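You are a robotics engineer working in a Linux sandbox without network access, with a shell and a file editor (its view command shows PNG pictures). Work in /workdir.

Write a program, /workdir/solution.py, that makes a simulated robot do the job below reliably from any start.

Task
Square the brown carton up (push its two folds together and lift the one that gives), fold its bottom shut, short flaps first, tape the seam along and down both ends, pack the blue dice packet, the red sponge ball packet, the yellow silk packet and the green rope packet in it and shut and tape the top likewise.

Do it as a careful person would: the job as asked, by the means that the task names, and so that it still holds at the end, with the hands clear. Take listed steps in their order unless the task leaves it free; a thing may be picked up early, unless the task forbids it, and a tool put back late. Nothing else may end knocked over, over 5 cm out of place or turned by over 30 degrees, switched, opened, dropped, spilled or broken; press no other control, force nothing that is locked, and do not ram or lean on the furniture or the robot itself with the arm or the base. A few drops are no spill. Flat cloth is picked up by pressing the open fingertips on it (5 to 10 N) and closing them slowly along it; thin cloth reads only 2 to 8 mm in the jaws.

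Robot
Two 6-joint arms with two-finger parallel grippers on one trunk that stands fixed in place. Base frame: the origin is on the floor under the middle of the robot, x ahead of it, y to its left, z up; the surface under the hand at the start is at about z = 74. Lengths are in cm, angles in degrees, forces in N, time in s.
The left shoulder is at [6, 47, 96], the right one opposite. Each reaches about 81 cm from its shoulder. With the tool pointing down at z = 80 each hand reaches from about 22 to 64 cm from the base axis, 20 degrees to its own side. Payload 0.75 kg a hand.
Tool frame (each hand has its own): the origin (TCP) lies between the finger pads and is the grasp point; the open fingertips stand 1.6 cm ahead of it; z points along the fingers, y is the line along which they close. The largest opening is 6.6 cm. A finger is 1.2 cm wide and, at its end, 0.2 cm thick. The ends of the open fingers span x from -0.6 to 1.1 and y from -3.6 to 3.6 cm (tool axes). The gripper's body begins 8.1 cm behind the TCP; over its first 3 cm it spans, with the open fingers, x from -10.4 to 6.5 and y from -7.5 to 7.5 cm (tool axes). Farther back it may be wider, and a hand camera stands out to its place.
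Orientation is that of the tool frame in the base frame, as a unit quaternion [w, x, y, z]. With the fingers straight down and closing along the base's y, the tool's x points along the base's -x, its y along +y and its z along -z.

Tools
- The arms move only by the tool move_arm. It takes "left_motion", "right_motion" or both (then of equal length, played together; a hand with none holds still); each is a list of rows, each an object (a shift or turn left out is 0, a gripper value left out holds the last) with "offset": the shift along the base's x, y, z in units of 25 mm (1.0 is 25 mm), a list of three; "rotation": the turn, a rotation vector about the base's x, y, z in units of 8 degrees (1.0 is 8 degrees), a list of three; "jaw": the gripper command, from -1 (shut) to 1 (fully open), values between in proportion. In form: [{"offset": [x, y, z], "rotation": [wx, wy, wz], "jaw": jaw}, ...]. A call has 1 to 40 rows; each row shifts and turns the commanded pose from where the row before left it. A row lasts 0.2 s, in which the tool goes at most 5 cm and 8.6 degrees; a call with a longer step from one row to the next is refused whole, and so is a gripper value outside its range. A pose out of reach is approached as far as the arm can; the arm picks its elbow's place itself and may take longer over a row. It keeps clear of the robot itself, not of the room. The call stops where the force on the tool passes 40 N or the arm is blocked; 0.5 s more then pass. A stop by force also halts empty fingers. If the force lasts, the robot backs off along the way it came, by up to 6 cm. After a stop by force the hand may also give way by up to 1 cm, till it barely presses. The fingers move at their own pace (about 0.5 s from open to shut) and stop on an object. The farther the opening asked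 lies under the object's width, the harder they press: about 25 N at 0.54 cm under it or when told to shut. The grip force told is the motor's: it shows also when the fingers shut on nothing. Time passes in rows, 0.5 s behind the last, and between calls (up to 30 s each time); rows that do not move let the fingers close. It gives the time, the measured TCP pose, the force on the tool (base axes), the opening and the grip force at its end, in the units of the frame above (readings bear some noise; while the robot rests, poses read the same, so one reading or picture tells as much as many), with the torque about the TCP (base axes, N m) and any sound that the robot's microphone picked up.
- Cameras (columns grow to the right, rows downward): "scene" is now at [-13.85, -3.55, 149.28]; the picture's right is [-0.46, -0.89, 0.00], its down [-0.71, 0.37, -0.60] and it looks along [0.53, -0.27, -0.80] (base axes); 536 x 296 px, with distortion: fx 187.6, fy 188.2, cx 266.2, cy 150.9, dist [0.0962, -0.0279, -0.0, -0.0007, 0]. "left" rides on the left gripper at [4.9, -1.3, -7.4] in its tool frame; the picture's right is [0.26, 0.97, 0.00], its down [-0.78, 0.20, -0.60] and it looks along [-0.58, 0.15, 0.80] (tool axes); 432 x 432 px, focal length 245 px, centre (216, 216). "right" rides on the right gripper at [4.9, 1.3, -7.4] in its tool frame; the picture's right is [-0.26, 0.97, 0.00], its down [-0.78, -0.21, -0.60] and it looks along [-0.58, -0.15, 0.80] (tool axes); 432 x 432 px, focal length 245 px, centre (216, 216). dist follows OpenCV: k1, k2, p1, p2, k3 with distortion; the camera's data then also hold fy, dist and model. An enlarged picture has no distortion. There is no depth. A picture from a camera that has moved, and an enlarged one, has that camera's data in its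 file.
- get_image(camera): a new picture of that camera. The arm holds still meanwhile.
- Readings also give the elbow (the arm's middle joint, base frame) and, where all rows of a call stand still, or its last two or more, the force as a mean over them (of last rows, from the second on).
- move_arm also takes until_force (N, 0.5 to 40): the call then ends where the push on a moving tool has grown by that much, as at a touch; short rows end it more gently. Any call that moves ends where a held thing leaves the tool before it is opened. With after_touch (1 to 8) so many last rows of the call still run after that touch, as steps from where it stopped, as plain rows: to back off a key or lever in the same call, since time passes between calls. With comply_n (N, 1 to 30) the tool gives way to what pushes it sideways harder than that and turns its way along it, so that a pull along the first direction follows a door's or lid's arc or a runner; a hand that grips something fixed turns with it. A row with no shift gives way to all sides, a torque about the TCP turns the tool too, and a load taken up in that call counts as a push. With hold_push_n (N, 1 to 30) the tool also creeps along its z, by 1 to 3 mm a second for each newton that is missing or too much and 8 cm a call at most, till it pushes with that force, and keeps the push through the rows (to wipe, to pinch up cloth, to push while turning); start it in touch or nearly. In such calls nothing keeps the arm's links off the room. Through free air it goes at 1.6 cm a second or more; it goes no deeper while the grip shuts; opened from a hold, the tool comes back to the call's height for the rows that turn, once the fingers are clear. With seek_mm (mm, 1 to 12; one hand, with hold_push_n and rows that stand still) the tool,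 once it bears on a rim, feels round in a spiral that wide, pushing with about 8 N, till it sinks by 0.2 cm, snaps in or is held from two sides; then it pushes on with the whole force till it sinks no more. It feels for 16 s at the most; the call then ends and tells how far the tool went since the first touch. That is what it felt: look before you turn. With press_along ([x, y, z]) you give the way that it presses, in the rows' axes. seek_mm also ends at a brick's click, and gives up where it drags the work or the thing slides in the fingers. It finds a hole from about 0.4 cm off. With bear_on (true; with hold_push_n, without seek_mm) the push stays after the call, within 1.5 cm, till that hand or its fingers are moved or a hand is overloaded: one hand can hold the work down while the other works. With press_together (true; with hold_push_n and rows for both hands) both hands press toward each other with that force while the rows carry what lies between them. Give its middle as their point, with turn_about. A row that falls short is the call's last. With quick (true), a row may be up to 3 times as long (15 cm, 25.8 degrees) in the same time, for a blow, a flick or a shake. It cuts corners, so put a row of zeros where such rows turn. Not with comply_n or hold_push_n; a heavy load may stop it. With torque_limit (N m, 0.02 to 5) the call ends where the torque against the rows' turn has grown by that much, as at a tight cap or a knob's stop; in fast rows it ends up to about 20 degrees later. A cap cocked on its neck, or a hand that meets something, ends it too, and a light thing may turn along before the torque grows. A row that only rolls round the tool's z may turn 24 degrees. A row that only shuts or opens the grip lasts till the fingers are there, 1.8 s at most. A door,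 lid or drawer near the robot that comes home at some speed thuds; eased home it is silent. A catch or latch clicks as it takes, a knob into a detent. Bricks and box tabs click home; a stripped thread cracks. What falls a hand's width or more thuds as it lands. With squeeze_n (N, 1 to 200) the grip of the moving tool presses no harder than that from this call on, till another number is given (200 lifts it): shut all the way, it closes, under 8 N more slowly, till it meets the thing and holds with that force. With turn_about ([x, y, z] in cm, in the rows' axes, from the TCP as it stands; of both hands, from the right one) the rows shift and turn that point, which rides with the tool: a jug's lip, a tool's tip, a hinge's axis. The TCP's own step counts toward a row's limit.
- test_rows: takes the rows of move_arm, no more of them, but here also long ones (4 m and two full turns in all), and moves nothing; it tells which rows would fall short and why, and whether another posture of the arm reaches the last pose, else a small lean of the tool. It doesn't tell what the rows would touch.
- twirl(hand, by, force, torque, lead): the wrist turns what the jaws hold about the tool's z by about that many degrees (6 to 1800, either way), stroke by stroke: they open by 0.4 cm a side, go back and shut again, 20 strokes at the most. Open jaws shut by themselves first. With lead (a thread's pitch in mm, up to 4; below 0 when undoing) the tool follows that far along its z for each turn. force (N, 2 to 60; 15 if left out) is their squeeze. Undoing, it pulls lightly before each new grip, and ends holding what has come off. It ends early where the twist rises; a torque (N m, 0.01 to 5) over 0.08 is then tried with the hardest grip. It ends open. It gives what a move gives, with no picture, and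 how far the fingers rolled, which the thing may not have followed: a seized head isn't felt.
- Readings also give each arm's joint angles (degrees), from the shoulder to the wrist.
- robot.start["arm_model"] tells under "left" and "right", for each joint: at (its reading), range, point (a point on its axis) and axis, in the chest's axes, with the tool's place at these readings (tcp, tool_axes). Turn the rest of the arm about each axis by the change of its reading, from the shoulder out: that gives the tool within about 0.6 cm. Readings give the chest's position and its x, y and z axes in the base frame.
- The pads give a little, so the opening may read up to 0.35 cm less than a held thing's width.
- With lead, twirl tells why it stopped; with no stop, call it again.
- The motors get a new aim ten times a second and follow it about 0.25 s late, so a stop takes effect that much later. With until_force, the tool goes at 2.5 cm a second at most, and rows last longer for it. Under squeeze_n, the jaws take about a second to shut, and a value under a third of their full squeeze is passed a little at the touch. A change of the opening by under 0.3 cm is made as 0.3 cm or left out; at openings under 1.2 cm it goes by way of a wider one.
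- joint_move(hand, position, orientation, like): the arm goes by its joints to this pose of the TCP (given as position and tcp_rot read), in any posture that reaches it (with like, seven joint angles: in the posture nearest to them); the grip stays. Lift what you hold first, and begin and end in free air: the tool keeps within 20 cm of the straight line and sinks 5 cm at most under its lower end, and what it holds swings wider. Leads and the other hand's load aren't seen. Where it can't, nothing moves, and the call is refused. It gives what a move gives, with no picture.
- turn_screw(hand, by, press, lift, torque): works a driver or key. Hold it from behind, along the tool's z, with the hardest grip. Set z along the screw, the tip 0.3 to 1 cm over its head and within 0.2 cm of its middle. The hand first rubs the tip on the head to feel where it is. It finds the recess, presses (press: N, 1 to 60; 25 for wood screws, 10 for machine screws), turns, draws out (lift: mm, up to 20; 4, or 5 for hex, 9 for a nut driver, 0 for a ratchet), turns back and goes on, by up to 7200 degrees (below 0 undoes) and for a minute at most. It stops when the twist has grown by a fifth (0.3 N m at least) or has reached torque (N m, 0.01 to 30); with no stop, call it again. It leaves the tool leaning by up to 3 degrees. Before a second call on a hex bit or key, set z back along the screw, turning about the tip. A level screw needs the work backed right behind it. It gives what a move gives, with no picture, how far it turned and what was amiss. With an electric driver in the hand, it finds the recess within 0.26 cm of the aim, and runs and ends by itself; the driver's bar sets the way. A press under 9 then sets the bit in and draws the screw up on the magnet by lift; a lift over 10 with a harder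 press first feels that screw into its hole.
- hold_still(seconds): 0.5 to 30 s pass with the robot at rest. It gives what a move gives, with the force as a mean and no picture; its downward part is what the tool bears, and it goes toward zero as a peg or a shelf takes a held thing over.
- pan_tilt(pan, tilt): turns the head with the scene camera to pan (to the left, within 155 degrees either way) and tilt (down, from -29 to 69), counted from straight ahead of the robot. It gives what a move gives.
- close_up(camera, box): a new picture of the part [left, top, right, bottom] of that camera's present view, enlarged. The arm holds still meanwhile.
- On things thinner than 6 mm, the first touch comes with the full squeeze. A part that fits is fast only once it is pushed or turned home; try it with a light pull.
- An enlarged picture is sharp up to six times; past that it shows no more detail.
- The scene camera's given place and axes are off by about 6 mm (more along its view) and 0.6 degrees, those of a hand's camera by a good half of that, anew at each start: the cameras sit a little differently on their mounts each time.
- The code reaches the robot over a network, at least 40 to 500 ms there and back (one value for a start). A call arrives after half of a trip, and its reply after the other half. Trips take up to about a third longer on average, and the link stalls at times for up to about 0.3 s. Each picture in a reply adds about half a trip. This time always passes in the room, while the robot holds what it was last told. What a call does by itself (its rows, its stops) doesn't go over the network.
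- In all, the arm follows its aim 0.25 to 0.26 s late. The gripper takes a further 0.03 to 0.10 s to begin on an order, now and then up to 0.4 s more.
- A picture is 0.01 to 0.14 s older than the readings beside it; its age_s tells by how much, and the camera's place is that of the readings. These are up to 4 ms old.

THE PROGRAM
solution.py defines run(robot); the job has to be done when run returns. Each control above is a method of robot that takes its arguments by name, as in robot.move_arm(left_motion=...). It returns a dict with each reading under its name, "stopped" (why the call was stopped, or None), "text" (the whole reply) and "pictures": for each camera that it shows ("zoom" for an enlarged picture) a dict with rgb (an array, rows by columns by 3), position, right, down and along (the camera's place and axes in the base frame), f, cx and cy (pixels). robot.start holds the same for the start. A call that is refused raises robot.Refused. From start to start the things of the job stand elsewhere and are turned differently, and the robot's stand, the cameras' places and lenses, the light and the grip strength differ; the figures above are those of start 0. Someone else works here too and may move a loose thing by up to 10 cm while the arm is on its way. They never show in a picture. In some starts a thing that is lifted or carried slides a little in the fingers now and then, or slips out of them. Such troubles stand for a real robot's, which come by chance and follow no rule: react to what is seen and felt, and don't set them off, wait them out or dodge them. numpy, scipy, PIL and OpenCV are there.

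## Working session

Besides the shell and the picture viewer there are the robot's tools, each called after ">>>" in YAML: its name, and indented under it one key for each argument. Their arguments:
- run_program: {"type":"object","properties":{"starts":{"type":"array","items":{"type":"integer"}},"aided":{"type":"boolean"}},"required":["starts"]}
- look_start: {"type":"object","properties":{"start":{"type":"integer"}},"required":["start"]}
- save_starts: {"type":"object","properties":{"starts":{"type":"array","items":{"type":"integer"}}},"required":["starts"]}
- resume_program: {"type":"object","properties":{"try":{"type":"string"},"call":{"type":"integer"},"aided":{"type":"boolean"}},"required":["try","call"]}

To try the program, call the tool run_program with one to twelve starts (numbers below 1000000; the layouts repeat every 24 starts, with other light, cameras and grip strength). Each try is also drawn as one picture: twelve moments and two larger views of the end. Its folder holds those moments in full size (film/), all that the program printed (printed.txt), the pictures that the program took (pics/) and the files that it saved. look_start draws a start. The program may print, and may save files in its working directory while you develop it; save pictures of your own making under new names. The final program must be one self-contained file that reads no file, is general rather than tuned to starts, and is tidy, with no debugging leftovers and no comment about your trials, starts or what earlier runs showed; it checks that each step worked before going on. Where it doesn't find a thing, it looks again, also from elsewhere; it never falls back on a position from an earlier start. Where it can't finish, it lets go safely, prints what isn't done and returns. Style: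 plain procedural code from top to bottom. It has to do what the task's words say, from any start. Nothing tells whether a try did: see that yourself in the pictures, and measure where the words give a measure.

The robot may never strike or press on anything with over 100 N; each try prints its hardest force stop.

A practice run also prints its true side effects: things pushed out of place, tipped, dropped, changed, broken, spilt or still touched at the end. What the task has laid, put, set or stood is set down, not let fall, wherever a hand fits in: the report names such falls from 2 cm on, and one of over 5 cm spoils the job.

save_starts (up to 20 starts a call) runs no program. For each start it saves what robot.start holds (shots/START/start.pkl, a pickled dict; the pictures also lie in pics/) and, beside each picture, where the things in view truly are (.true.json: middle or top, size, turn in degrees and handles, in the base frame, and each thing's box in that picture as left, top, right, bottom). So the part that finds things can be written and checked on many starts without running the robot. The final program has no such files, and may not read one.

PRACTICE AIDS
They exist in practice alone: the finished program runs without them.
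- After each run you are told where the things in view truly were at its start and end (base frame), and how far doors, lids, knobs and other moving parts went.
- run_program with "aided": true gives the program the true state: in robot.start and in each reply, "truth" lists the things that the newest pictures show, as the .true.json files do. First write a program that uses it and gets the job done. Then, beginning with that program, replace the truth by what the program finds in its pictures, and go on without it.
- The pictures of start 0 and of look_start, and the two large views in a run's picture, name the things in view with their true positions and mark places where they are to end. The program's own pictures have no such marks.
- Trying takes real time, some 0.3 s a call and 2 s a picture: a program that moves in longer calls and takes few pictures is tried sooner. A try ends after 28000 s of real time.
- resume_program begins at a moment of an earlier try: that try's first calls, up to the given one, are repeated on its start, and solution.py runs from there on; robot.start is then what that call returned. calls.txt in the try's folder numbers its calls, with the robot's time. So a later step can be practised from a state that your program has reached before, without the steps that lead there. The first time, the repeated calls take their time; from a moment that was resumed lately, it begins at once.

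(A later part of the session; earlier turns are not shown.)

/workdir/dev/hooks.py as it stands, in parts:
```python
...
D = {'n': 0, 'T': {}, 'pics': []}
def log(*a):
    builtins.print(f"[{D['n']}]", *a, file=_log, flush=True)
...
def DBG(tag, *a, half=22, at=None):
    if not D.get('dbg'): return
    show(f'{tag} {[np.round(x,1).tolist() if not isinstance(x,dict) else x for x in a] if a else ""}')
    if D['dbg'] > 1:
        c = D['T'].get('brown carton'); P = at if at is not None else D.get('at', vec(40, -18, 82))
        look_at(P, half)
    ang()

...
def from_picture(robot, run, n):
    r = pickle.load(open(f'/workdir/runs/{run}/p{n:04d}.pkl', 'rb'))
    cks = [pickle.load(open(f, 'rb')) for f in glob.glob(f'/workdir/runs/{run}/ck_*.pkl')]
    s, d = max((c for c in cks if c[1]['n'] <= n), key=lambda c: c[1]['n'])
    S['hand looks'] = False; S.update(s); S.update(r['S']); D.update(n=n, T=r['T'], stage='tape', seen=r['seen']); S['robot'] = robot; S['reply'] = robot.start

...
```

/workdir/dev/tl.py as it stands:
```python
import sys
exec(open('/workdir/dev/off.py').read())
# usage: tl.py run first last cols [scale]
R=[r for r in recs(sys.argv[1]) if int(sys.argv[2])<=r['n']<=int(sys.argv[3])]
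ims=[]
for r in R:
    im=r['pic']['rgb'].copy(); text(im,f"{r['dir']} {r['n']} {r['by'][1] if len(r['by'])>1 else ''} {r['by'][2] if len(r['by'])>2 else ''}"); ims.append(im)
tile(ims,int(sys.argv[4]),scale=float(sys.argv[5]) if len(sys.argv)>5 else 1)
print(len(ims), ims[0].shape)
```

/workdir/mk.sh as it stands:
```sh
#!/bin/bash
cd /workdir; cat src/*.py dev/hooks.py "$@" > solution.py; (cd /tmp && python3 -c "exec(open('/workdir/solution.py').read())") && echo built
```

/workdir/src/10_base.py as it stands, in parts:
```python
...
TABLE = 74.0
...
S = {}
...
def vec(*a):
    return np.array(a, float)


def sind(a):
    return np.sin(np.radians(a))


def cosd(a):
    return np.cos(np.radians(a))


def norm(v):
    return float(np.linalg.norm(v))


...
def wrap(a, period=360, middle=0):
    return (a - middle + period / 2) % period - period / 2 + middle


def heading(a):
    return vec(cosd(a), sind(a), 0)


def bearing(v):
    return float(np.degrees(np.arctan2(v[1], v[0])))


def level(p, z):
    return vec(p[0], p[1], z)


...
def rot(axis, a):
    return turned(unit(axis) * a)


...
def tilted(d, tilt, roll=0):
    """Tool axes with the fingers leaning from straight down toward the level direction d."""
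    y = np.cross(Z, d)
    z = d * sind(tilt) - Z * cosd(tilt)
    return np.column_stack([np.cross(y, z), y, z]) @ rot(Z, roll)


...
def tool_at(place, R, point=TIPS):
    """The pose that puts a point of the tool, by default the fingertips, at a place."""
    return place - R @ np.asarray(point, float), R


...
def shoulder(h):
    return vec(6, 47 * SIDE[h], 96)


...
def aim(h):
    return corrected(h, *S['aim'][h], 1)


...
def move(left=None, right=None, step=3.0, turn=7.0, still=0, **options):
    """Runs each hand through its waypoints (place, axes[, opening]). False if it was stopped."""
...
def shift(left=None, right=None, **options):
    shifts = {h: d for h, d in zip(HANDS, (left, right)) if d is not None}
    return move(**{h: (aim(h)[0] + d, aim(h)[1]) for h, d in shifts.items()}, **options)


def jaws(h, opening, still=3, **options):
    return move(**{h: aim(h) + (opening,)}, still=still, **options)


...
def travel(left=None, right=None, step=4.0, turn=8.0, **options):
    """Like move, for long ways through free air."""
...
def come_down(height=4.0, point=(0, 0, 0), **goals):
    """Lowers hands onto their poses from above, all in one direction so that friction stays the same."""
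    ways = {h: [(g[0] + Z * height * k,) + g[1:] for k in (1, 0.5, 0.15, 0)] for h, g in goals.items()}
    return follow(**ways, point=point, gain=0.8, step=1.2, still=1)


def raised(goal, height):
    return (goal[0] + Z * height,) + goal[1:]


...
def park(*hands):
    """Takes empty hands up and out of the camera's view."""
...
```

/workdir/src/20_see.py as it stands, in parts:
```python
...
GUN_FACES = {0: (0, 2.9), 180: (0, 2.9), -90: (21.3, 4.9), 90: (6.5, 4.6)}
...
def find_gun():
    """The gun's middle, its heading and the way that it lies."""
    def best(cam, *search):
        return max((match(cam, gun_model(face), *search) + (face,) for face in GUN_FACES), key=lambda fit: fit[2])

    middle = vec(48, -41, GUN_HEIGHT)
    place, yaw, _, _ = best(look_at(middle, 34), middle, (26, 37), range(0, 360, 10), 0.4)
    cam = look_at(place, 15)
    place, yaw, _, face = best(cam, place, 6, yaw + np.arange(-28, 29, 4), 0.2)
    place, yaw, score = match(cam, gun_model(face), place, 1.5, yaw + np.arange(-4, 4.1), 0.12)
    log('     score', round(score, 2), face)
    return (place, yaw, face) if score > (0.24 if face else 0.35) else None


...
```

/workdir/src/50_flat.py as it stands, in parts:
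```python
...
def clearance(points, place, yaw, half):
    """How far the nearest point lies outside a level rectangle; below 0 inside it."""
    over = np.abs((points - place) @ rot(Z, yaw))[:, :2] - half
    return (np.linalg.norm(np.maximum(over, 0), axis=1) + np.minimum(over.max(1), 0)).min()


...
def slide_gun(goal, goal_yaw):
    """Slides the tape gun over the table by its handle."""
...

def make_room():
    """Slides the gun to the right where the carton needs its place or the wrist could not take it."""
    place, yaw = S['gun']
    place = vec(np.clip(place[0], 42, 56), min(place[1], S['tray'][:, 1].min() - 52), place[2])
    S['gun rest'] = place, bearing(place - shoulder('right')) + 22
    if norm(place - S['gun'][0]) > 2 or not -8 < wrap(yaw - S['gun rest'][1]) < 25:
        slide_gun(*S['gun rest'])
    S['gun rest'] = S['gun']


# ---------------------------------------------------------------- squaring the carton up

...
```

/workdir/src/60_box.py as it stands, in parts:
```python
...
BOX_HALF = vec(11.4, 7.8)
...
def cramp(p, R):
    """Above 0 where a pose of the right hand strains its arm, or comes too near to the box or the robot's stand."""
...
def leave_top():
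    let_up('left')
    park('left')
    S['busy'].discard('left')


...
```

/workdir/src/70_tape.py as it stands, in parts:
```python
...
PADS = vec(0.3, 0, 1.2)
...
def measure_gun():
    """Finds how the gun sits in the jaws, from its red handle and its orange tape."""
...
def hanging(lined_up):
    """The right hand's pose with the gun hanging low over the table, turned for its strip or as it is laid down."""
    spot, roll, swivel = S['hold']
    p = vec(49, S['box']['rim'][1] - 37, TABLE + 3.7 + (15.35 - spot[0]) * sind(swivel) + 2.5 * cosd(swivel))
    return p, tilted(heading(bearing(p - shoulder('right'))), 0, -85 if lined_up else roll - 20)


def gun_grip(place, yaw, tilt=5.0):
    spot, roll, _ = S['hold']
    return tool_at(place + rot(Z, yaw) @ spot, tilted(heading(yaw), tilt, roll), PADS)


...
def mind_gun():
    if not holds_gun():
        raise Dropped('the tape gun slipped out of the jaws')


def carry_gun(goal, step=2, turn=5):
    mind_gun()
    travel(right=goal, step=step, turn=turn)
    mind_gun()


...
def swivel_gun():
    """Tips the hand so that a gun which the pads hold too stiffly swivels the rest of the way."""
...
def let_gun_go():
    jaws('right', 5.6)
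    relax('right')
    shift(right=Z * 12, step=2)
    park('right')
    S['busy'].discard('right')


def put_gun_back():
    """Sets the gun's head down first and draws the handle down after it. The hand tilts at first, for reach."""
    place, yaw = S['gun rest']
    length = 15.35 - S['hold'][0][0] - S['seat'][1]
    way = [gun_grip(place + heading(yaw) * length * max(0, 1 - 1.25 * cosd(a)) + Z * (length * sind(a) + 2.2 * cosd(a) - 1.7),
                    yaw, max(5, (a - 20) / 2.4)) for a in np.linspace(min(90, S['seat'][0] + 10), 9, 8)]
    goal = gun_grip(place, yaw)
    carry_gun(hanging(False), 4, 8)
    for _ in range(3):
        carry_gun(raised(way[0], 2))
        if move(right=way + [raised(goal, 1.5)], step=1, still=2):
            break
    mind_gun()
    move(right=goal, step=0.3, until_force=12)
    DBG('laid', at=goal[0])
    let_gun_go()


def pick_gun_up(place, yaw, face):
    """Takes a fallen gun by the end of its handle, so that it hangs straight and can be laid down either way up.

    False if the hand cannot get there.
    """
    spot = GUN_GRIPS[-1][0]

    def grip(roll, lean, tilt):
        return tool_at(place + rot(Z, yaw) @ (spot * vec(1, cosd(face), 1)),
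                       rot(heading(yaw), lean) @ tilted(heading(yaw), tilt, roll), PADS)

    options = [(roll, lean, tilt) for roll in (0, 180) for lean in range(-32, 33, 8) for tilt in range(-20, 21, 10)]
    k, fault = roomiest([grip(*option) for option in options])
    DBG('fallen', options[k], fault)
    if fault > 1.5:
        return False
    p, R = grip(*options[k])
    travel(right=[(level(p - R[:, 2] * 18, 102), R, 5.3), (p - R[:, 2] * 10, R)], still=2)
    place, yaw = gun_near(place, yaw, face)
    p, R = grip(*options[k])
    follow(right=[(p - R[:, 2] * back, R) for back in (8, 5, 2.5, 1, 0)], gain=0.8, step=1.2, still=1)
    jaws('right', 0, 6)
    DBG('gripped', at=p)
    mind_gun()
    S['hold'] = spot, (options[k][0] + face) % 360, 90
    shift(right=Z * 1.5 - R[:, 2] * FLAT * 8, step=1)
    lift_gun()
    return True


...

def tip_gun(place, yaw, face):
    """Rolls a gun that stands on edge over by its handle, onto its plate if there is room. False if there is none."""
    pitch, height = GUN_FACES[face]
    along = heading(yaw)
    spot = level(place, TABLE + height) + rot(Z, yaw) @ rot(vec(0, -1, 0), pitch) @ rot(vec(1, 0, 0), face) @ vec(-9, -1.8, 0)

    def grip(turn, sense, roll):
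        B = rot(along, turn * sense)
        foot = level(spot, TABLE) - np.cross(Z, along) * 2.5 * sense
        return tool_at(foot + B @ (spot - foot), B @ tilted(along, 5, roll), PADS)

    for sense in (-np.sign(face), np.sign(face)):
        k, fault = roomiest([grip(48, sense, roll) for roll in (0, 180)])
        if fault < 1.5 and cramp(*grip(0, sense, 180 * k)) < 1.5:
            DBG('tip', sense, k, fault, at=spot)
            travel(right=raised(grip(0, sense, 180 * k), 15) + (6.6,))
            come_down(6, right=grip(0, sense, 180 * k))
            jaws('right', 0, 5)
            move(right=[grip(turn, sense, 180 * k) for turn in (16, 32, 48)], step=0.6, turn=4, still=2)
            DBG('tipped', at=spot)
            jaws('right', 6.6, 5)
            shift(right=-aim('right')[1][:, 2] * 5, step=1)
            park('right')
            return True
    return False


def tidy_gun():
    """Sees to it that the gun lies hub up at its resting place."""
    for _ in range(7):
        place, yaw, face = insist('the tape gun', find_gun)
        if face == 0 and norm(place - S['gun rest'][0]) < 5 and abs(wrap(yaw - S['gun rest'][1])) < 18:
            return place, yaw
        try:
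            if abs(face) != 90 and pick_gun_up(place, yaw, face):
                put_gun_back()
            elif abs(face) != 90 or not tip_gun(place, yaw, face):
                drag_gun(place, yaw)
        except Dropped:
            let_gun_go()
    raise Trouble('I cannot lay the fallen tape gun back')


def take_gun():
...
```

>>> resume_program:
  try: "146_start12"
  call: 1222
  aided: true

```text
start 12: the program crashed; ended at 2524 s after 153 calls; force stops 4, the hardest at 44 N; side effects: none; picture: runs/147_start12/film.png
truly, at the start (base frame, cm): blue dice packet middle [40.1, 4.6, 76.0], turned -84.0 degrees; brown carton inside top [47.4, -20.3, 81.8], turned -102.0 degrees; red sponge ball packet middle [46.3, 10.5, 76.5], turned -89.0 degrees; yellow silk packet middle [53.2, 5.8, 75.8], turned -85.0 degrees; green rope packet middle [59.1, 10.1, 76.3], turned -90.0 degrees; brown carton front bottom flap middle [43.0, -19.3, 74.2], turned to 0.0 degrees (shut 90.0, open 0.0); brown carton left bottom flap middle [44.1, -16.0, 74.8], turned to 0.0 degrees (shut 90.0, open 0.0); brown carton back bottom flap middle [40.0, -34.0, 75.1], turned to 0.0 degrees (shut 90.0, open 0.0); brown carton left wall middle [52.4, -17.7, 74.8], turned to 2.0 degrees (shut 90.0, open 0.0); brown carton back wall middle [48.7, -35.8, 75.1], turned to 178.0 degrees (shut 90.0, open 0.0); brown carton left top flap middle [60.8, -19.5, 74.8], turned to 0.0 degrees (shut 90.0, open 0.0); brown carton front top flap middle [60.4, -23.0, 74.2], turned to 0.0 degrees (shut 90.0, open 0.0); brown carton back top flap middle [57.4, -37.6, 75.1], turned to 0.0 degrees (shut 90.0, open 0.0)
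truly, at the end (base frame, cm): brown carton middle [59.7, -52.7, 79.2], turned -44.0 degrees; brown carton left top flap middle [49.2, -53.0, 83.9], turned to 89.9 degrees (shut 90.0, open 0.0); brown carton left wall middle [46.4, -50.4, 79.2], turned to 89.3 degrees (shut 90.0, open 0.0); brown carton back top flap middle [51.8, -61.0, 84.3], turned to 90.2 degrees (shut 90.0, open 0.0); brown carton back wall middle [49.1, -63.7, 79.2], turned to 90.7 degrees (shut 90.0, open 0.0); brown carton front top flap middle [57.1, -55.4, 84.3], turned to 90.2 degrees (shut 90.0, open 0.0); brown carton left bottom flap middle [49.2, -53.0, 74.5], turned to 89.7 degrees (shut 90.0, open 0.0); red tape gun middle [48.2, -71.9, 82.7], turned -81.0 degrees
truly, parts that move: brown carton front bottom flap turns from 90 (shut) to 0 (open) degrees: 0 at the start, -1.9 to 90.5 on the way, 90 at the end; brown carton left bottom flap turns from 90 (shut) to 0 (open) degrees: 0 at the start, 0 to 168.1 on the way, 89.7 at the end; brown carton back bottom flap turns from 90 (shut) to 0 (open) degrees: 0 at the start, -7.4 to 90.5 on the way, 90 at the end; brown carton left wall turns from 90 (shut) to 0 (open) degrees: 2 at the start, 2 to 135 on the way, 89.3 at the end; brown carton back wall turns from 90 (shut) to 0 (open) degrees: 178 at the start, 45 to 178 on the way, 90.7 at the end; brown carton left top flap turns from 90 (shut) to 0 (open) degrees: 0 at the start, -0.5 to 134.4 on the way, 89.9 at the end; brown carton front top flap turns from 90 (shut) to 0 (open) degrees: 0 at the start, -52.9 to 90.4 on the way, 90.2 at the end; brown carton back top flap turns from 90 (shut) to 0 (open) degrees: 0 at the start, -62 to 90.5 on the way, 90.2 at the end
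Traceback (most recent call last):
  File "solution.py", line 2347, in run
    S['end']=-1; take_gun(); carry_gun(hanging(True)); swivel_gun(); put_gun_back(); find_gun()
                 ~~~~~~~~^^
  File "solution.py", line 1643, in take_gun
    place, yaw = tidy_gun()
                 ~~~~~~~~^^
  File "solution.py", line 1638, in tidy_gun
    raise Trouble('I cannot lay the fallen tape gun back')
<run_path>.Trouble: I cannot lay the fallen tape gun back
```

```bash
cd /workdir; grep -v "     A \|score" runs/147_start12/log.txt | sed 's/| l p[^|]*//' | cut -c1-170 | head -30; python3 dev/tl.py '147*' 1222 1290 4 0.6
```

```text
[1224] gun !! FACE -90 [ 53.9 -60.2  76.9] 36 err [-0.6  0.4] 2
[1224] tip [-1, 0, 0] t=2215.6 | r p[ 26.8 -50.  103.8] e[-0.2  0.  -0.2] a1.2 F[ 1.6 -0.6  0.8] g6.59
[1232] tipped  t=2232.4 | r p[ 43.9 -61.9  78.7] e[-0.4  0.1 -0.2] a1.2 F[ 3.1 -0.9  3.4] g3.38
[1234]   MOVED red tape gun [ 51.5 -57.   79.1] [50.0, -54.6, 76.7] hand 9 ['tip_gun', 'jaws', 'move', 'call']
[1239] gun !! FACE 180 [ 48.5 -54.1  76.9] 72 err [-1.5  0.5] -6
[1239] fallen [[0, 0, 0], 0] t=2241.8 | r p[ 26.8 -49.8 103.7] e[-0.2  0.2 -0.3] a1.5 F[ 1.9 -0.1 -3.1] g6.59
[1242] gun near [ 49.2 -55.3  76.9] 73 err [-0.8 -0.7] -5
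[1248] gripped  t=2257.8 | r p[ 44.5 -64.4  77.6] e[-0.2  0.4 -0.1] a1.2 F[-2.3  0.9  6.3] g2.2
[1257]   STOP row 39 (right hand):  at 44 N  call move
[1257]   MOVED red tape gun [ 69.5 -54.9  90. ] [48.7, -66.5, 82.8] hand 25 ['tidy_gun', 'put_gun_back', 'move', 'call']
[1260]   STOP row 4 (right hand): the held thing left the tool; the commanded pose is now the call move
[1260]   MOVED red tape gun [ 48.7 -66.5  82.7] [48.3, -67.5, 82.7] hand 15 ['let_gun_go', 'shift', 'move', 'call']
[1264] gun NOT FOUND
[1267] gun NOT FOUND
[1271] gun NOT FOUND
[1272] TROUBLE I cannot find the tape gun
[1278] gun NOT FOUND
[1281] gun NOT FOUND
[1285] gun !! FACE 90 [ 52.7 -18.4  76.9] 167 err [ 4.4 49.1] -112
[1294]   >> right row 14 (row 14: joint 6 at its end ; short by 0.3 cm and 0.0 degrees)
[1295]   >> right row 6 (row 6: joint 6 at its end ; short by 1.9 cm and 1.0 degrees)
[1299] gun !! FACE 90 [ 37.6 -32.8  76.9] 326 err [-10.7  34.7] 47
[1312] gun !! FACE 90 [ 63.  -63.4  76.9] 138 err [14.7  8.8] -134
[1325] gun !! FACE 90 [ 56.1 -60.5  76.9] 137 err [ 7.9 11.4] -142
[1338] gun !! FACE 90 [ 56.3 -60.6  76.9] 137 err [ 8.1 11.3] -142
[1351] gun !! FACE 90 [ 56.  -60.5  76.9] 137 err [ 7.8 11.4] -142
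[1364] gun !! FACE 90 [ 56.1 -60.5  76.9] 137 err [ 7.9 11.4] -142
21 (294, 536, 3)
```

View /workdir/view/a.png

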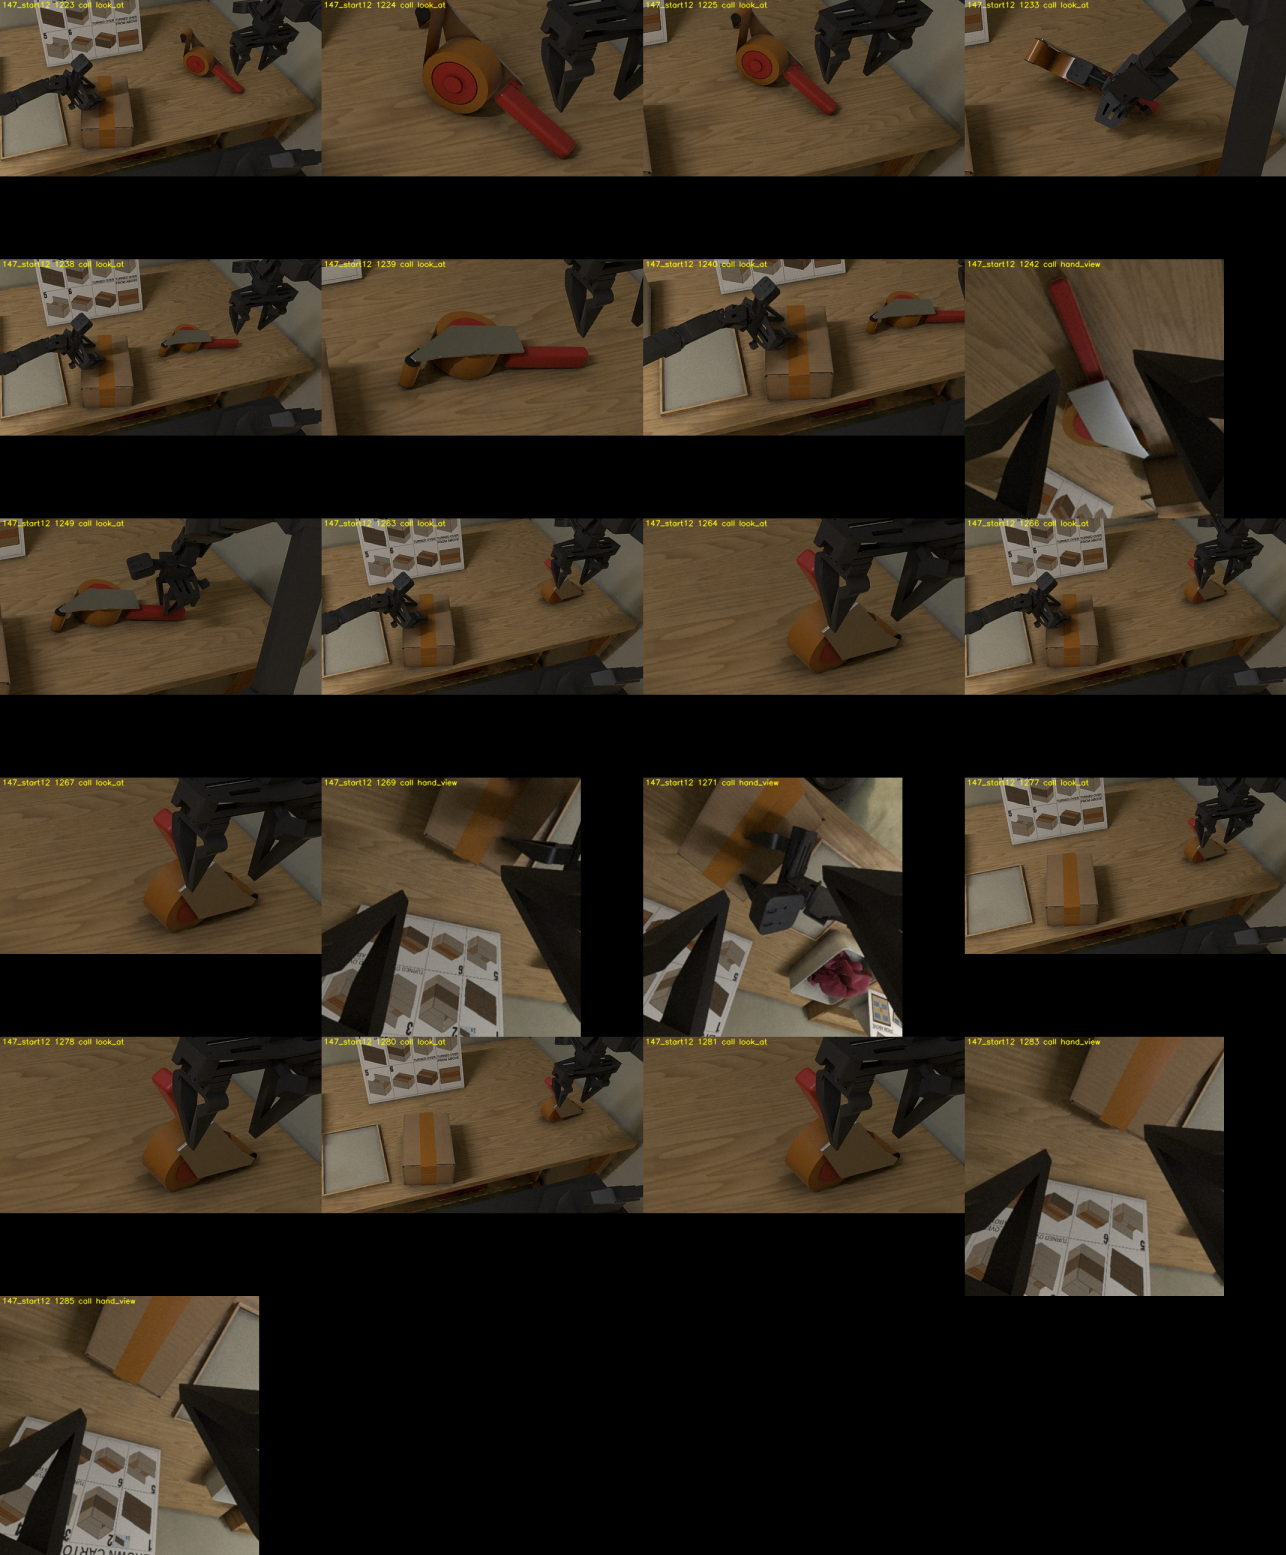

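```bash
cd /workdir && python3 - <<'E'
p='src/70_tape.py'; s=open(p).read()
a=s.index('def tip_gun'); b=s.index('def tidy_gun')
s=s[:a]+'''def tip_gun(place, yaw, face):
    """Slides a gun that stands on edge to its resting place and rolls it onto its plate. False if that is too far."""
    pitch, height = GUN_FACES[face]
    handle = rot(vec(0, -1, 0), pitch) @ rot(vec(1, 0, 0), face) @ vec(-9, -1.8, 0)
    rest, rest_yaw = S['gun rest']

    def grip(t, turn, roll):
        a = yaw + np.clip(wrap(rest_yaw - yaw), -90, 90) * t
        foot = level(place + (rest - place) * t + heading(a) * handle[0], TABLE) + heading(a + face) * 2.5
        B = rot(heading(a), -turn * np.sign(face))
        return tool_at(foot + B @ (Z * (height + handle[2]) - heading(a + face) * 2.5), B @ tilted(heading(a), 5, roll), PADS)

    steps = ((0, 0), (0.5, 0), (1, 0), (1, 16), (1, 32), (1, 48))
    way = min(([grip(*step, roll) for step in steps] for roll in (0, 180)), key=lambda way: max(cramp(*w) for w in way))
    DBG('tip', [cramp(*w) for w in way], at=place)
    if norm(place - rest) > 12 or max(cramp(*w) for w in way) > 3:
        return False
    travel(right=raised(way[0], 15) + (6.6,))
    come_down(6, right=way[0])
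    jaws('right', 0, 5)
    move(right=way, step=0.8, turn=4, still=2)
    DBG('tipped', at=place)
    jaws('right', 6.6, 5)
    shift(right=-aim('right')[1][:, 2] * 5, step=1)
    park('right')
    return True


'''+s[b:]
s=s.replace('''def put_gun_back():
    """Sets the gun's head down first and draws the handle down after it. The hand tilts at first, for reach."""
''','''def put_gun_back(tilt=0.42):
    """Sets the gun's head down first and draws the handle down after it.

    The hand tilts by a share of the gun's slope, for reach and so that the head points forward as it lands.
    """
''').replace("max(5, (a - 20) / 2.4)","max(5, (a - 20) * tilt)")
s=s.replace('''                put_gun_back()
            elif abs(face) != 90 or''','''                put_gun_back(0.8 if face else 0.42)
            elif abs(face) != 90 or''')
open(p,'w').write(s)
p='src/20_see.py'; s=open(p).read()
s=s.replace('''    return (place, yaw, face) if score > (0.24 if face else 0.35) else None''','''    on_box = 'box' in S and clearance([place + heading(yaw) * 3.5], S['box']['rim'], S['box']['yaw'], BOX_HALF) < 0
    return (place, yaw, face) if score > (0.28 if face else 0.35) and not on_box else None''')
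open(p,'w').write(s)
E
grep -h "score" runs/14[07]*/log.txt | awk '{printf "%s/%s ",$3,$4}' | cut -c1-600
cat > dev/x1.py <<'E'
def run(robot):
    from_picture(robot,'146_start12',1222); D['dbg']=1; D['stage']='tape2'
    try:
        log(tidy_gun())
        D['dbg']=0
        leave_top()
        S['end']=-1; take_gun(); carry_gun(hanging(True)); swivel_gun(); put_gun_back(); find_gun()
        S['end']=1; take_gun(); carry_gun(hanging(True)); measure_gun(); put_gun_back(); find_gun()
        log('flip it face down and back')
        for face in (180,):
            place,yaw,f=find_gun(); pick_gun_up(place,yaw,0); S['hold']=S['hold'][0],(S['hold'][1]+180)%360,90; put_gun_back(0.8)
            log(tidy_gun())
    except Trouble as e: log('TROUBLE',e)
E
./mk.sh dev/x1.py
```

```text
0.44/0 0.61/0 0.71/0 0.39/-90 0.43/180 0.15/-90 0.14/-90 0.13/-90 0.16/-90 0.16/-90 0.25/90 0.25/90 0.26/90 0.3/90 0.3/90 0.31/90 0.31/90 
built
```

>>> resume_program:
  try: "146_start12"
  call: 1222
  aided: true

```text
start 12: the program ran to its end; ended at 2483 s after 137 calls; force stops 10, the hardest at 40 N; side effects: post carton front top is still touched; picture: runs/148_start12/film.png
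truly, at the start (base frame, cm): blue dice packet middle [40.1, 4.6, 76.0], turned -84.0 degrees; brown carton inside top [47.4, -20.3, 81.8], turned -102.0 degrees; red sponge ball packet middle [46.3, 10.5, 76.5], turned -89.0 degrees; yellow silk packet middle [53.2, 5.8, 75.8], turned -85.0 degrees; green rope packet middle [59.1, 10.1, 76.3], turned -90.0 degrees; brown carton front bottom flap middle [43.0, -19.3, 74.2], turned to 0.0 degrees (shut 90.0, open 0.0); brown carton left bottom flap middle [44.1, -16.0, 74.8], turned to 0.0 degrees (shut 90.0, open 0.0); brown carton back bottom flap middle [40.0, -34.0, 75.1], turned to 0.0 degrees (shut 90.0, open 0.0); brown carton left wall middle [52.4, -17.7, 74.8], turned to 2.0 degrees (shut 90.0, open 0.0); brown carton back wall middle [48.7, -35.8, 75.1], turned to 178.0 degrees (shut 90.0, open 0.0); brown carton left top flap middle [60.8, -19.5, 74.8], turned to 0.0 degrees (shut 90.0, open 0.0); brown carton front top flap middle [60.4, -23.0, 74.2], turned to 0.0 degrees (shut 90.0, open 0.0); brown carton back top flap middle [57.4, -37.6, 75.1], turned to 0.0 degrees (shut 90.0, open 0.0)
truly, at the end (base frame, cm): brown carton middle [44.4, -9.0, 79.3], turned -13.0 degrees; brown carton front top flap middle [43.6, -12.8, 84.4], turned to 89.8 degrees (shut 90.0, open 0.0); brown carton back top flap middle [42.0, -20.4, 84.5], turned to 88.0 degrees (shut 90.0, open 0.0); brown carton left top flap middle [35.6, -14.9, 84.0], turned to 89.7 degrees (shut 90.0, open 0.0); brown carton back wall middle [41.1, -24.1, 79.2], turned to 90.7 degrees (shut 90.0, open 0.0); brown carton left wall middle [31.9, -14.1, 79.3], turned to 89.3 degrees (shut 90.0, open 0.0); stock tray middle [49.1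, 8.4, 74.6], turned -90.0 degrees; red tape gun middle [49.3, -68.8, 82.7], turned -95.0 degrees; carton leaflet middle [84.7, -20.9, 87.3], turned -91.0 degrees
truly, parts that move: brown carton front bottom flap turns from 90 (shut) to 0 (open) degrees: 0 at the start, 0 to 0 on the way, 0 at the end; brown carton left bottom flap turns from 90 (shut) to 0 (open) degrees: 0 at the start, 0 to 0 on the way, 0 at the end; brown carton back bottom flap turns from 90 (shut) to 0 (open) degrees: 0 at the start, 0 to 0 on the way, 0 at the end; brown carton left wall turns from 90 (shut) to 0 (open) degrees: 2 at the start, 2 to 89.4 on the way, 89.3 at the end; brown carton back wall turns from 90 (shut) to 0 (open) degrees: 178 at the start, 90.6 to 178 on the way, 90.7 at the end; brown carton left top flap turns from 90 (shut) to 0 (open) degrees: 0 at the start, 0 to 90 on the way, 89.7 at the end; brown carton front top flap turns from 90 (shut) to 0 (open) degrees: 0 at the start, 0 to 90.3 on the way, 89.8 at the end; brown carton back top flap turns from 90 (shut) to 0 (open) degrees: 0 at the start, 0 to 89.8 on the way, 88 at the end
```

```bash
cd /workdir; grep -v "     A \|score" runs/148_start12/log.txt | sed 's/| l p[^|]*//' | cut -c1-150 | head -40; python3 dev/tl.py '148*' 1222 1290 5 0.5
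```

```text
[1224] gun !! FACE -90 [ 53.4 -60.3  76.9] 36 err [-1.1  0.3] 2
[1224] tip [[0, 0, 0, 0, 0, 0]] t=2215.6 | r p[ 26.8 -50.  103.8] e[-0.2  0.  -0.2] a1.2 F[ 1.6 -0.6  0.8] g6.59
[1231] tipped  t=2234.1 | r p[ 44.9 -62.2  78.6] e[-0.6  0.3 -0.3] a0.9 F[-8.8  6.9  3.3] g3.38
[1232]   MOVED red tape gun [ 54.5 -61.4  78.9] [54.7, -62.7, 76.9] hand 10 ['tip_gun', 'jaws', 'move', 'call']
[1237] gun [ 53.4 -62.4  76.9] 341 err [-1.3  0.3] -1
[1237] fallen [[0, 0, 0], 0] t=2243.5 | r p[ 26.7 -49.9 104. ] e[-0.3  0.1 -0. ] a1.5 F[ 6.7 -2.   4.3] g6.59
[1239] gun near [ 53.8 -62.7  76.9] 341 err [-0.9  0. ] -1
[1245] gripped  t=2257.7 | r p[ 43.5 -61.2  77.6] e[-0.4  0.5 -0. ] a1.0 F[-0.5  0.2  5.3] g2.16
[1252]   STOP row 5 (right hand):  at 40 N  call move
[1254]   STOP row 5 (right hand):  at 40 N  call move
[1256]   STOP row 5 (right hand):  at 40 N  call move
[1257] laid  t=2281.6 | r p[ 68.7 -57.4  97.6] e[0. 0. 0.] a0.0 F[-23.5   4.5  -7.9] g2.16
[1258]   MOVED red tape gun [ 75.3 -54.5  87.9] [64.3, -53.6, 78.9] hand 12 ['let_gun_go', 'jaws', 'move', 'call']
[1263] gun !! FACE -90 [ 63.2 -53.6  76.9] 20 err [-1.1  0. ] 1
[1263] tip [[0, 0, 0, 0, 0, 0]] t=2289.1 | r p[ 27.6 -50.2 105.3] e[ 0.6 -0.2  1.3] a1.3 F[ 7.4 -1.5  3. ] g6.59
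[1270] tipped  t=2308.8 | r p[ 45.1 -62.2  79.6] e[-0.4  0.2  0.7] a2.2 F[-9.6  7.9  2.1] g3.38
[1271]   MOVED red tape gun [ 55.1 -61.   79.3] [55.4, -62.7, 76.9] hand 10 ['tip_gun', 'jaws', 'move', 'call']
[1276] gun [ 54.2 -62.4  76.9] 342 err [-1.2  0.3] -1
[1276] fallen [[0, 0, 0], 0] t=2317.8 | r p[ 27.5 -50.  105.3] e[ 0.5 -0.   1.3] a1.1 F[ 6.2 -0.6  1.9] g6.59
[1278] gun near [ 54.4 -63.2  76.9] 340 err [-1.  -0.5] -3
[1284] gripped  t=2332.1 | r p[ 44.3 -61.5  77.5] e[-0.1 -0.   1.3] a1.0 F[ 1.2 -0.5  4.2] g2.2
[1291]   STOP row 5 (right hand):  at 40 N  call move
[1293]   STOP row 5 (right hand):  at 40 N  call move
[1295]   STOP row 4 (right hand):  at 40 N  call move
[1296] laid  t=2356.3 | r p[ 68.7 -57.4  98.2] e[0. 0. 0.] a0.0 F[-24.1   4.2  -7.9] g2.16
[1297]   MOVED red tape gun [ 74.7 -54.7  88.3] [66.5, -70.8, 76.9] hand 12 ['let_gun_go', 'jaws', 'move', 'call']
[1302] gun [ 65.1 -70.4  76.9] 355 err [-1.4  0.4] -1
[1302] fallen [[0, 0, 0], 0] t=2363.7 | r p[ 27.6 -49.9 105.5] e[0.6 0.1 1.5] a1.6 F[ 6.  -1.   3.2] g6.59
[1304] gun near [ 65.6 -71.3  76.9] 353 err [-0.9 -0.5] -3
[1310] gripped  t=2379.1 | r p[ 55.3 -71.8  77.6] e[0.2 0.5 1.1] a1.4 F[-6.1  2.9  3.7] g2.2
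[1317]   STOP row 5 (right hand):  at 40 N  call move
[1319]   STOP row 4 (right hand):  at 40 N  call move
[1321]   STOP row 4 (right hand):  at 40 N  call move
[1322] laid  t=2403.5 | r p[ 68.4 -57.5  97.4] e[0. 0. 0.] a0.0 F[-25.4   4.6  -8.8] g2.16
[1323]   MOVED red tape gun [ 75.  -54.7  87.9] [65.3, -46.8, 76.7] hand 12 ['let_gun_go', 'jaws', 'move', 'call']
[1328] gun !! FACE 180 [ 63.8 -47.   76.9] 350 err [-1.5 -0.2] -1
[1328] fallen [[0, 0, 0], 0] t=2410.9 | r p[ 27.5 -50.2 105.5] e[ 0.5 -0.2  1.5] a1.9 F[ 6.4 -1.5  2.8] g6.59
[1330] gun near [ 63.6 -47.4  76.9] 347 err [-1.7 -0.6] -4
[1336] gripped  t=2426.3 | r p[ 54.3 -43.3  77.6] e[0.2 0.1 1.4] a2.0 F[ 1.2 -0.1  5.8] g2.2
[1343]   MOVED red tape gun [ 74.  -54.2  92.3] [49.1, -65.9, 82.7] hand 30 ['tidy_gun', 'put_gun_back', 'move', 'call']
10 (294, 536, 3)
```

View /workdir/view/a.png

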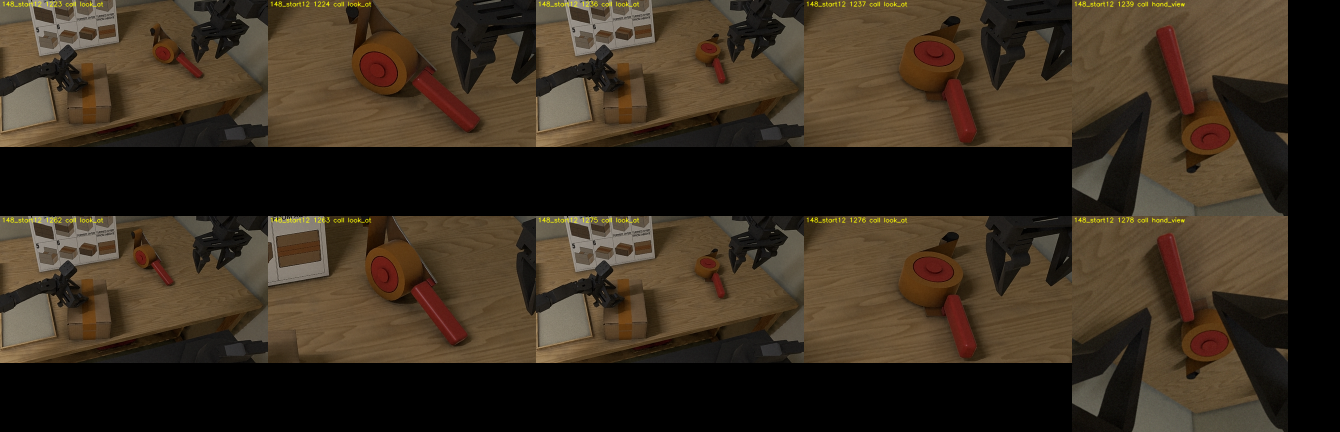

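```bash
cd /workdir && python3 - <<'E'
p='src/70_tape.py'; s=open(p).read()
a=s.index('def put_gun_back'); b=s.index('def pick_gun_up')
s=s[:a]+'''def put_gun_back(turned_over=False):
    """Sets the gun's head down first and draws the handle down after it.

    A gun that is turned over hangs with its head backward, so the hand tilts that forward till it has landed.
    """
    place, yaw = S['gun rest']
    length = 15.35 - S['hold'][0][0] - S['seat'][1]

    def at(slope):
        tilt = 0.75 * max(0, slope - 25) * turned_over
        ahead = length * max(0, 1 - 1.25 * cosd(slope)) - 0.3 * tilt
        return gun_grip(place + heading(yaw) * ahead + Z * (length * sind(slope) + 2.2 * cosd(slope) - 1.7), yaw, 5 + tilt)

    way, goal = [at(a) for a in np.linspace(min(90, S['seat'][0] + 10), 9, 8)], gun_grip(place, yaw)
    carry_gun(hanging(False), 4, 8)
    for height in (0, 1, 2):
        carry_gun(raised(way[0], 2 + height))
        if move(right=[raised(w, height) for w in way] + [raised(goal, 1.5)], step=1, still=2):
            break
    mind_gun()
    move(right=goal, step=0.3, until_force=12)
    DBG('laid', at=goal[0])
    let_gun_go()


'''+s[b:]
s=s.replace("put_gun_back(0.8 if face else 0.42)","put_gun_back(face == 180)")
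s=s.replace('''        if face == 0 and norm(place - S['gun rest'][0]) < 5 and abs(wrap(yaw - S['gun rest'][1])) < 18:
            return place, yaw
        try:
            if abs(face) != 90 and pick_gun_up(place, yaw, face):
''','''        if face == 0 and gun_is_handy(place, yaw, 4):
            return place, yaw
        try:
            if face == 0 and norm(place - S['gun rest'][0]) < 13 and abs(wrap(yaw - S['gun rest'][1])) < 60:
                slide_gun(*S['gun rest'])
            elif abs(face) != 90 and pick_gun_up(place, yaw, face):
''')
s=s.replace("if norm(place - rest) > 12 or max(cramp","if norm(place - rest) > 18 or max(cramp")
open(p,'w').write(s)
p='src/50_flat.py'; s=open(p).read()
a=s.index('def make_room'); b=s.index('# ---------------------------------------------------------------- squaring')
s=s[:a]+'''def gun_is_handy(place, yaw, slack):
    """Whether the gun lies clear of the carton, and so that the wrist can take it either way round."""
    return (40 - slack < place[0] < 58 and -5 - slack < place[1] - S['gun rest'][0][1] < 2 + slack
            and 14 - slack < wrap(yaw - bearing(place - shoulder('right'))) < 47)


def make_room():
    """Chooses where the gun is to rest between its uses, and slides it there unless it lies well as it is."""
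    x, y, z = S['gun'][0]
    place = vec(np.clip(x, 42, 46), min(y, S['tray'][:, 1].min() - 52), z)
    S['gun rest'] = place, bearing(place - shoulder('right')) + 24
    if not gun_is_handy(*S['gun'], 0):
        slide_gun(*S['gun rest'])


'''+s[b:]
open(p,'w').write(s)
E
cat > dev/x1.py <<'E'
def run(robot):
    from_picture(robot,'146_start12',1222); D['dbg']=1; D['stage']='tape2'
    p=vec(46,S['gun rest'][0][1],S['gun rest'][0][2]); S['gun rest']=p,bearing(p-shoulder('right'))+24; log(S['gun rest'])
    try:
        log(tidy_gun())
        D['dbg']=0
        leave_top()
        S['end']=-1; take_gun(); carry_gun(hanging(True)); swivel_gun(); put_gun_back(); find_gun()
        S['end']=1; take_gun(); carry_gun(hanging(True)); measure_gun(); put_gun_back(); find_gun()
        log('flip it face down and back')
        place,yaw,f=find_gun(); pick_gun_up(place,yaw,0); S['hold']=S['hold'][0],(S['hold'][1]+180)%360,90; put_gun_back(True)
        log(tidy_gun())
    except Trouble as e: log('TROUBLE',e)
E
./mk.sh dev/x1.py; grep -h "^\[[0-9]*\] gun \[" runs/146_start{2,5,8,11,13,15,17,20,21,22,23}/log.txt | awk '{print}' | head -0; for s in 2 5 8 11 13 15 17 20 21 22 23; do grep -h "^\[[0-9]*\] gun \[" runs/146_start$s/log.txt | sed 's/ err.*//; s/^[^ ]* gun//' | tr -s ' ' | sed -n '1p;4p;5p' | tr '\n' ' '; echo; done
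```

```text
built
 [ 54. -35.7 76.9] 16  [ 54.2 -38.5 76.9] 31  [ 53.5 -38.4 76.9] 30 
 [ 55.2 -42.8 76.9] 4  [ 55.5 -46.4 76.9] 21  [ 55.3 -45.9 76.9] 20 
 [ 48.8 -49.5 76.9] 10  [ 49. -49.6 76.9] 17  [ 48.8 -49.8 76.9] 16 
 [ 55.9 -42.5 76.9] 22  [ 56. -46.8 76.9] 22  [ 55.9 -47. 76.9] 21 
 [ 47.6 -45.3 76.9] 9  [ 47.7 -52. 76.9] 15  [ 47.5 -51.6 76.9] 15 
 [ 48.5 -47.6 76.9] 16  [ 48.8 -47.3 76.9] 15  [ 47.6 -47.5 76.9] 15 
 [ 47.9 -53.7 76.9] 4 
 [ 43.3 -48.4 76.9] 12  [ 45.4 -48. 76.9] 11  [ 43.5 -48.3 76.9] 11 
 [ 45. -37.3 76.9] 11  [ 45.1 -40.9 76.9] 30  [ 45.2 -40.9 76.9] 29 
 [ 45.7 -47.3 76.9] 10  [ 45.8 -47.2 76.9] 20  [ 44.8 -47.2 76.9] 19 
 [ 49.3 -40.5 76.9] 22  [ 49.1 -43.7 76.9] 26  [ 48.3 -43.9 76.9] 26 
```

>>> resume_program:
  try: "146_start12"
  call: 1222
  aided: true

```text
start 12: the program ran to its end; ended at 2446 s after 116 calls; force stops 1, the hardest at 48 N; side effects: post gun is still touched; picture: runs/149_start12/film.png
truly, at the start (base frame, cm): blue dice packet middle [40.1, 4.6, 76.0], turned -84.0 degrees; brown carton inside top [47.4, -20.3, 81.8], turned -102.0 degrees; red sponge ball packet middle [46.3, 10.5, 76.5], turned -89.0 degrees; yellow silk packet middle [53.2, 5.8, 75.8], turned -85.0 degrees; green rope packet middle [59.1, 10.1, 76.3], turned -90.0 degrees; brown carton front bottom flap middle [43.0, -19.3, 74.2], turned to 0.0 degrees (shut 90.0, open 0.0); brown carton left bottom flap middle [44.1, -16.0, 74.8], turned to 0.0 degrees (shut 90.0, open 0.0); brown carton back bottom flap middle [40.0, -34.0, 75.1], turned to 0.0 degrees (shut 90.0, open 0.0); brown carton left wall middle [52.4, -17.7, 74.8], turned to 2.0 degrees (shut 90.0, open 0.0); brown carton back wall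 middle [48.7, -35.8, 75.1], turned to 178.0 degrees (shut 90.0, open 0.0); brown carton left top flap middle [60.8, -19.5, 74.8], turned to 0.0 degrees (shut 90.0, open 0.0); brown carton front top flap middle [60.4, -23.0, 74.2], turned to 0.0 degrees (shut 90.0, open 0.0); brown carton back top flap middle [57.4, -37.6, 75.1], turned to 0.0 degrees (shut 90.0, open 0.0)
truly, at the end (base frame, cm): brown carton middle [44.4, -9.0, 79.2], turned -13.0 degrees; red tape gun middle [37.2, -54.8, 82.8], turned 98.0 degrees; brown carton back wall middle [41.1, -24.0, 79.2], turned to 90.6 degrees (shut 90.0, open 0.0); brown carton back top flap middle [42.0, -20.3, 84.3], turned to 89.4 degrees (shut 90.0, open 0.0)
truly, parts that move: brown carton front bottom flap turns from 90 (shut) to 0 (open) degrees: 0 at the start, 0 to 0 on the way, 0 at the end; brown carton left bottom flap turns from 90 (shut) to 0 (open) degrees: 0 at the start, 0 to 0 on the way, 0 at the end; brown carton back bottom flap turns from 90 (shut) to 0 (open) degrees: 0 at the start, 0 to 0 on the way, 0 at the end; brown carton left wall turns from 90 (shut) to 0 (open) degrees: 2 at the start, 2 to 89.4 on the way, 89.3 at the end; brown carton back wall turns from 90 (shut) to 0 (open) degrees: 178 at the start, 90.6 to 178 on the way, 90.6 at the end; brown carton left top flap turns from 90 (shut) to 0 (open) degrees: 0 at the start, 0 to 90 on the way, 90 at the end; brown carton front top flap turns from 90 (shut) to 0 (open) degrees: 0 at the start, 0 to 90.3 on the way, 90.3 at the end; brown carton back top flap turns from 90 (shut) to 0 (open) degrees: 0 at the start, 0 to 89.8 on the way, 89.4 at the end
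```

```bash
cd /workdir; grep -v "     A \|score" runs/149_start12/log.txt | sed 's/| l p[^|]*//' | cut -c1-150 | head -40
```

```text
[1222] (array([ 46. , -57.2,  76.9]), 9.694448153378044)
[1224] gun !! FACE -90 [ 53.4 -60.3  76.9] 36 err [-1.1  0.3] 2
[1224] tip [[0, 0, 0, 0, 0, 0]] t=2215.6 | r p[ 26.8 -50.  103.8] e[-0.2  0.  -0.2] a1.2 F[ 1.6 -0.6  0.8] g6.59
[1231] tipped  t=2235.1 | r p[ 37.6 -62.5  78.8] e[-0.4  0.3 -0.1] a1.1 F[-6.1  6.3  2.8] g3.38
[1232]   MOVED red tape gun [ 47.2 -61.3  79. ] [47.5, -62.7, 76.9] hand 10 ['tip_gun', 'jaws', 'move', 'call']
[1237] gun [ 46.3 -62.4  76.9] 343 err [-1.2  0.3] -1
[1239] gun [ 46.3 -62.4  76.9] 343 err [-1.2  0.3] -1
[1256] gun [ 46.2 -56.9  76.9] 7 err [-1.3  0.4] -1
[1258] gun [ 46.2 -56.9  76.9] 7 err [-1.3  0.4] -1
[1258] (array([ 46.2, -56.9,  76.9]), 7.0)
[1264] gun [ 46.2 -56.9  76.9] 7 err [-1.3  0.4] -1
[1268] gun near [ 46.6 -57.   76.9] 7 err [-0.9  0.3] -1
[1279] seat [64.8 -0.4  0.1  1.5] 90 true tilt 63 est 65.5
[1292] gun [ 45.9 -56.9  76.9] 8 err [-1.3  0.4] -2
[1294] gun [ 45.9 -56.9  76.9] 8 err [-1.3  0.4] -2
[1298] gun near [ 46.6 -56.9  76.9] 11 err [-0.6  0.4] 1
[1310] seat [ 8.8  0.5  0.5 -0.7] 108 true tilt 7 est 8.7
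[1321] gun [ 44.9 -56.9  76.9] 8 err [-1.3  0.4] -1
[1321] flip it face down and back
[1323] gun [ 44.9 -56.9  76.9] 8 err [-1.3  0.4] -1
[1325] gun near [ 45.4 -57.5  76.9] 7 err [-0.8 -0.2] -2
[1338]   STOP row 28 (right hand):  at 48 N  call move
[1338]   MOVED red tape gun [ 51.  -59.6  91.2] [37.2, -54.8, 82.8] hand 15 ['run', 'put_gun_back', 'move', 'call']
[1338] TROUBLE the tape gun slipped out of the jaws
```

```bash
cd /workdir && python3 - <<'E'
p='src/70_tape.py'; s=open(p).read()
s=s.replace("tilt = 0.75 * max(0, slope - 25) * turned_over","tilt = np.interp(slope, (20, 55), (0, 50)) * turned_over").replace("- 0.3 * tilt","- 0.08 * tilt")
open(p,'w').write(s)
E
cat > dev/x1.py <<'E'
def run(robot):
    from_picture(robot,'146_start12',1222); D['dbg']=1; D['stage']='tape2'
    p=vec(46,S['gun rest'][0][1],S['gun rest'][0][2]); S['gun rest']=p,bearing(p-shoulder('right'))+24; log(S['gun rest'])
    try:
        log(tidy_gun())
        D['dbg']=0
        leave_top()
        log('flip it face down and back')
        place,yaw,f=find_gun(); pick_gun_up(place,yaw,0); S['hold']=S['hold'][0],(S['hold'][1]+180)%360,90; put_gun_back(True)
        log(tidy_gun())
    except Trouble as e: log('TROUBLE',e)
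E
./mk.sh dev/x1.py
```

```text
built
```

>>> resume_program:
  try: "146_start12"
  call: 1222
  aided: true

```text
start 12: the program ran to its end; ended at 2399 s after 90 calls; force stops 0; side effects: none; picture: runs/150_start12/film.png
truly, at the start (base frame, cm): blue dice packet middle [40.1, 4.6, 76.0], turned -84.0 degrees; brown carton inside top [47.4, -20.3, 81.8], turned -102.0 degrees; red sponge ball packet middle [46.3, 10.5, 76.5], turned -89.0 degrees; yellow silk packet middle [53.2, 5.8, 75.8], turned -85.0 degrees; green rope packet middle [59.1, 10.1, 76.3], turned -90.0 degrees; brown carton front bottom flap middle [43.0, -19.3, 74.2], turned to 0.0 degrees (shut 90.0, open 0.0); brown carton left bottom flap middle [44.1, -16.0, 74.8], turned to 0.0 degrees (shut 90.0, open 0.0); brown carton back bottom flap middle [40.0, -34.0, 75.1], turned to 0.0 degrees (shut 90.0, open 0.0); brown carton left wall middle [52.4, -17.7, 74.8], turned to 2.0 degrees (shut 90.0, open 0.0); brown carton back wall middle [48.7, -35.8, 75.1], turned to 178.0 degrees (shut 90.0, open 0.0); brown carton left top flap middle [60.8, -19.5, 74.8], turned to 0.0 degrees (shut 90.0, open 0.0); brown carton front top flap middle [60.4, -23.0, 74.2], turned to 0.0 degrees (shut 90.0, open 0.0); brown carton back top flap middle [57.4, -37.6, 75.1], turned to 0.0 degrees (shut 90.0, open 0.0)
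truly, at the end (base frame, cm): brown carton middle [44.4, -9.0, 79.2], turned -13.0 degrees; red tape gun middle [47.2, -57.2, 76.9], turned 9.0 degrees; brown carton back wall middle [41.1, -24.0, 79.2], turned to 90.6 degrees (shut 90.0, open 0.0); brown carton back top flap middle [42.0, -20.3, 84.3], turned to 89.4 degrees (shut 90.0, open 0.0); brown carton left top flap middle [35.6, -14.8, 83.9], turned to 90.0 degrees (shut 90.0, open 0.0); brown carton left wall middle [31.9, -14.0, 79.2], turned to 89.3 degrees (shut 90.0, open 0.0)
truly, parts that move: brown carton front bottom flap turns from 90 (shut) to 0 (open) degrees: 0 at the start, 0 to 0 on the way, 0 at the end; brown carton left bottom flap turns from 90 (shut) to 0 (open) degrees: 0 at the start, 0 to 0 on the way, 0 at the end; brown carton back bottom flap turns from 90 (shut) to 0 (open) degrees: 0 at the start, 0 to 0 on the way, 0 at the end; brown carton left wall turns from 90 (shut) to 0 (open) degrees: 2 at the start, 2 to 89.4 on the way, 89.3 at the end; brown carton back wall turns from 90 (shut) to 0 (open) degrees: 178 at the start, 90.6 to 178 on the way, 90.6 at the end; brown carton left top flap turns from 90 (shut) to 0 (open) degrees: 0 at the start, 0 to 90 on the way, 90 at the end; brown carton front top flap turns from 90 (shut) to 0 (open) degrees: 0 at the start, 0 to 90.3 on the way, 90.3 at the end; brown carton back top flap turns from 90 (shut) to 0 (open) degrees: 0 at the start, 0 to 89.8 on the way, 89.4 at the end
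```

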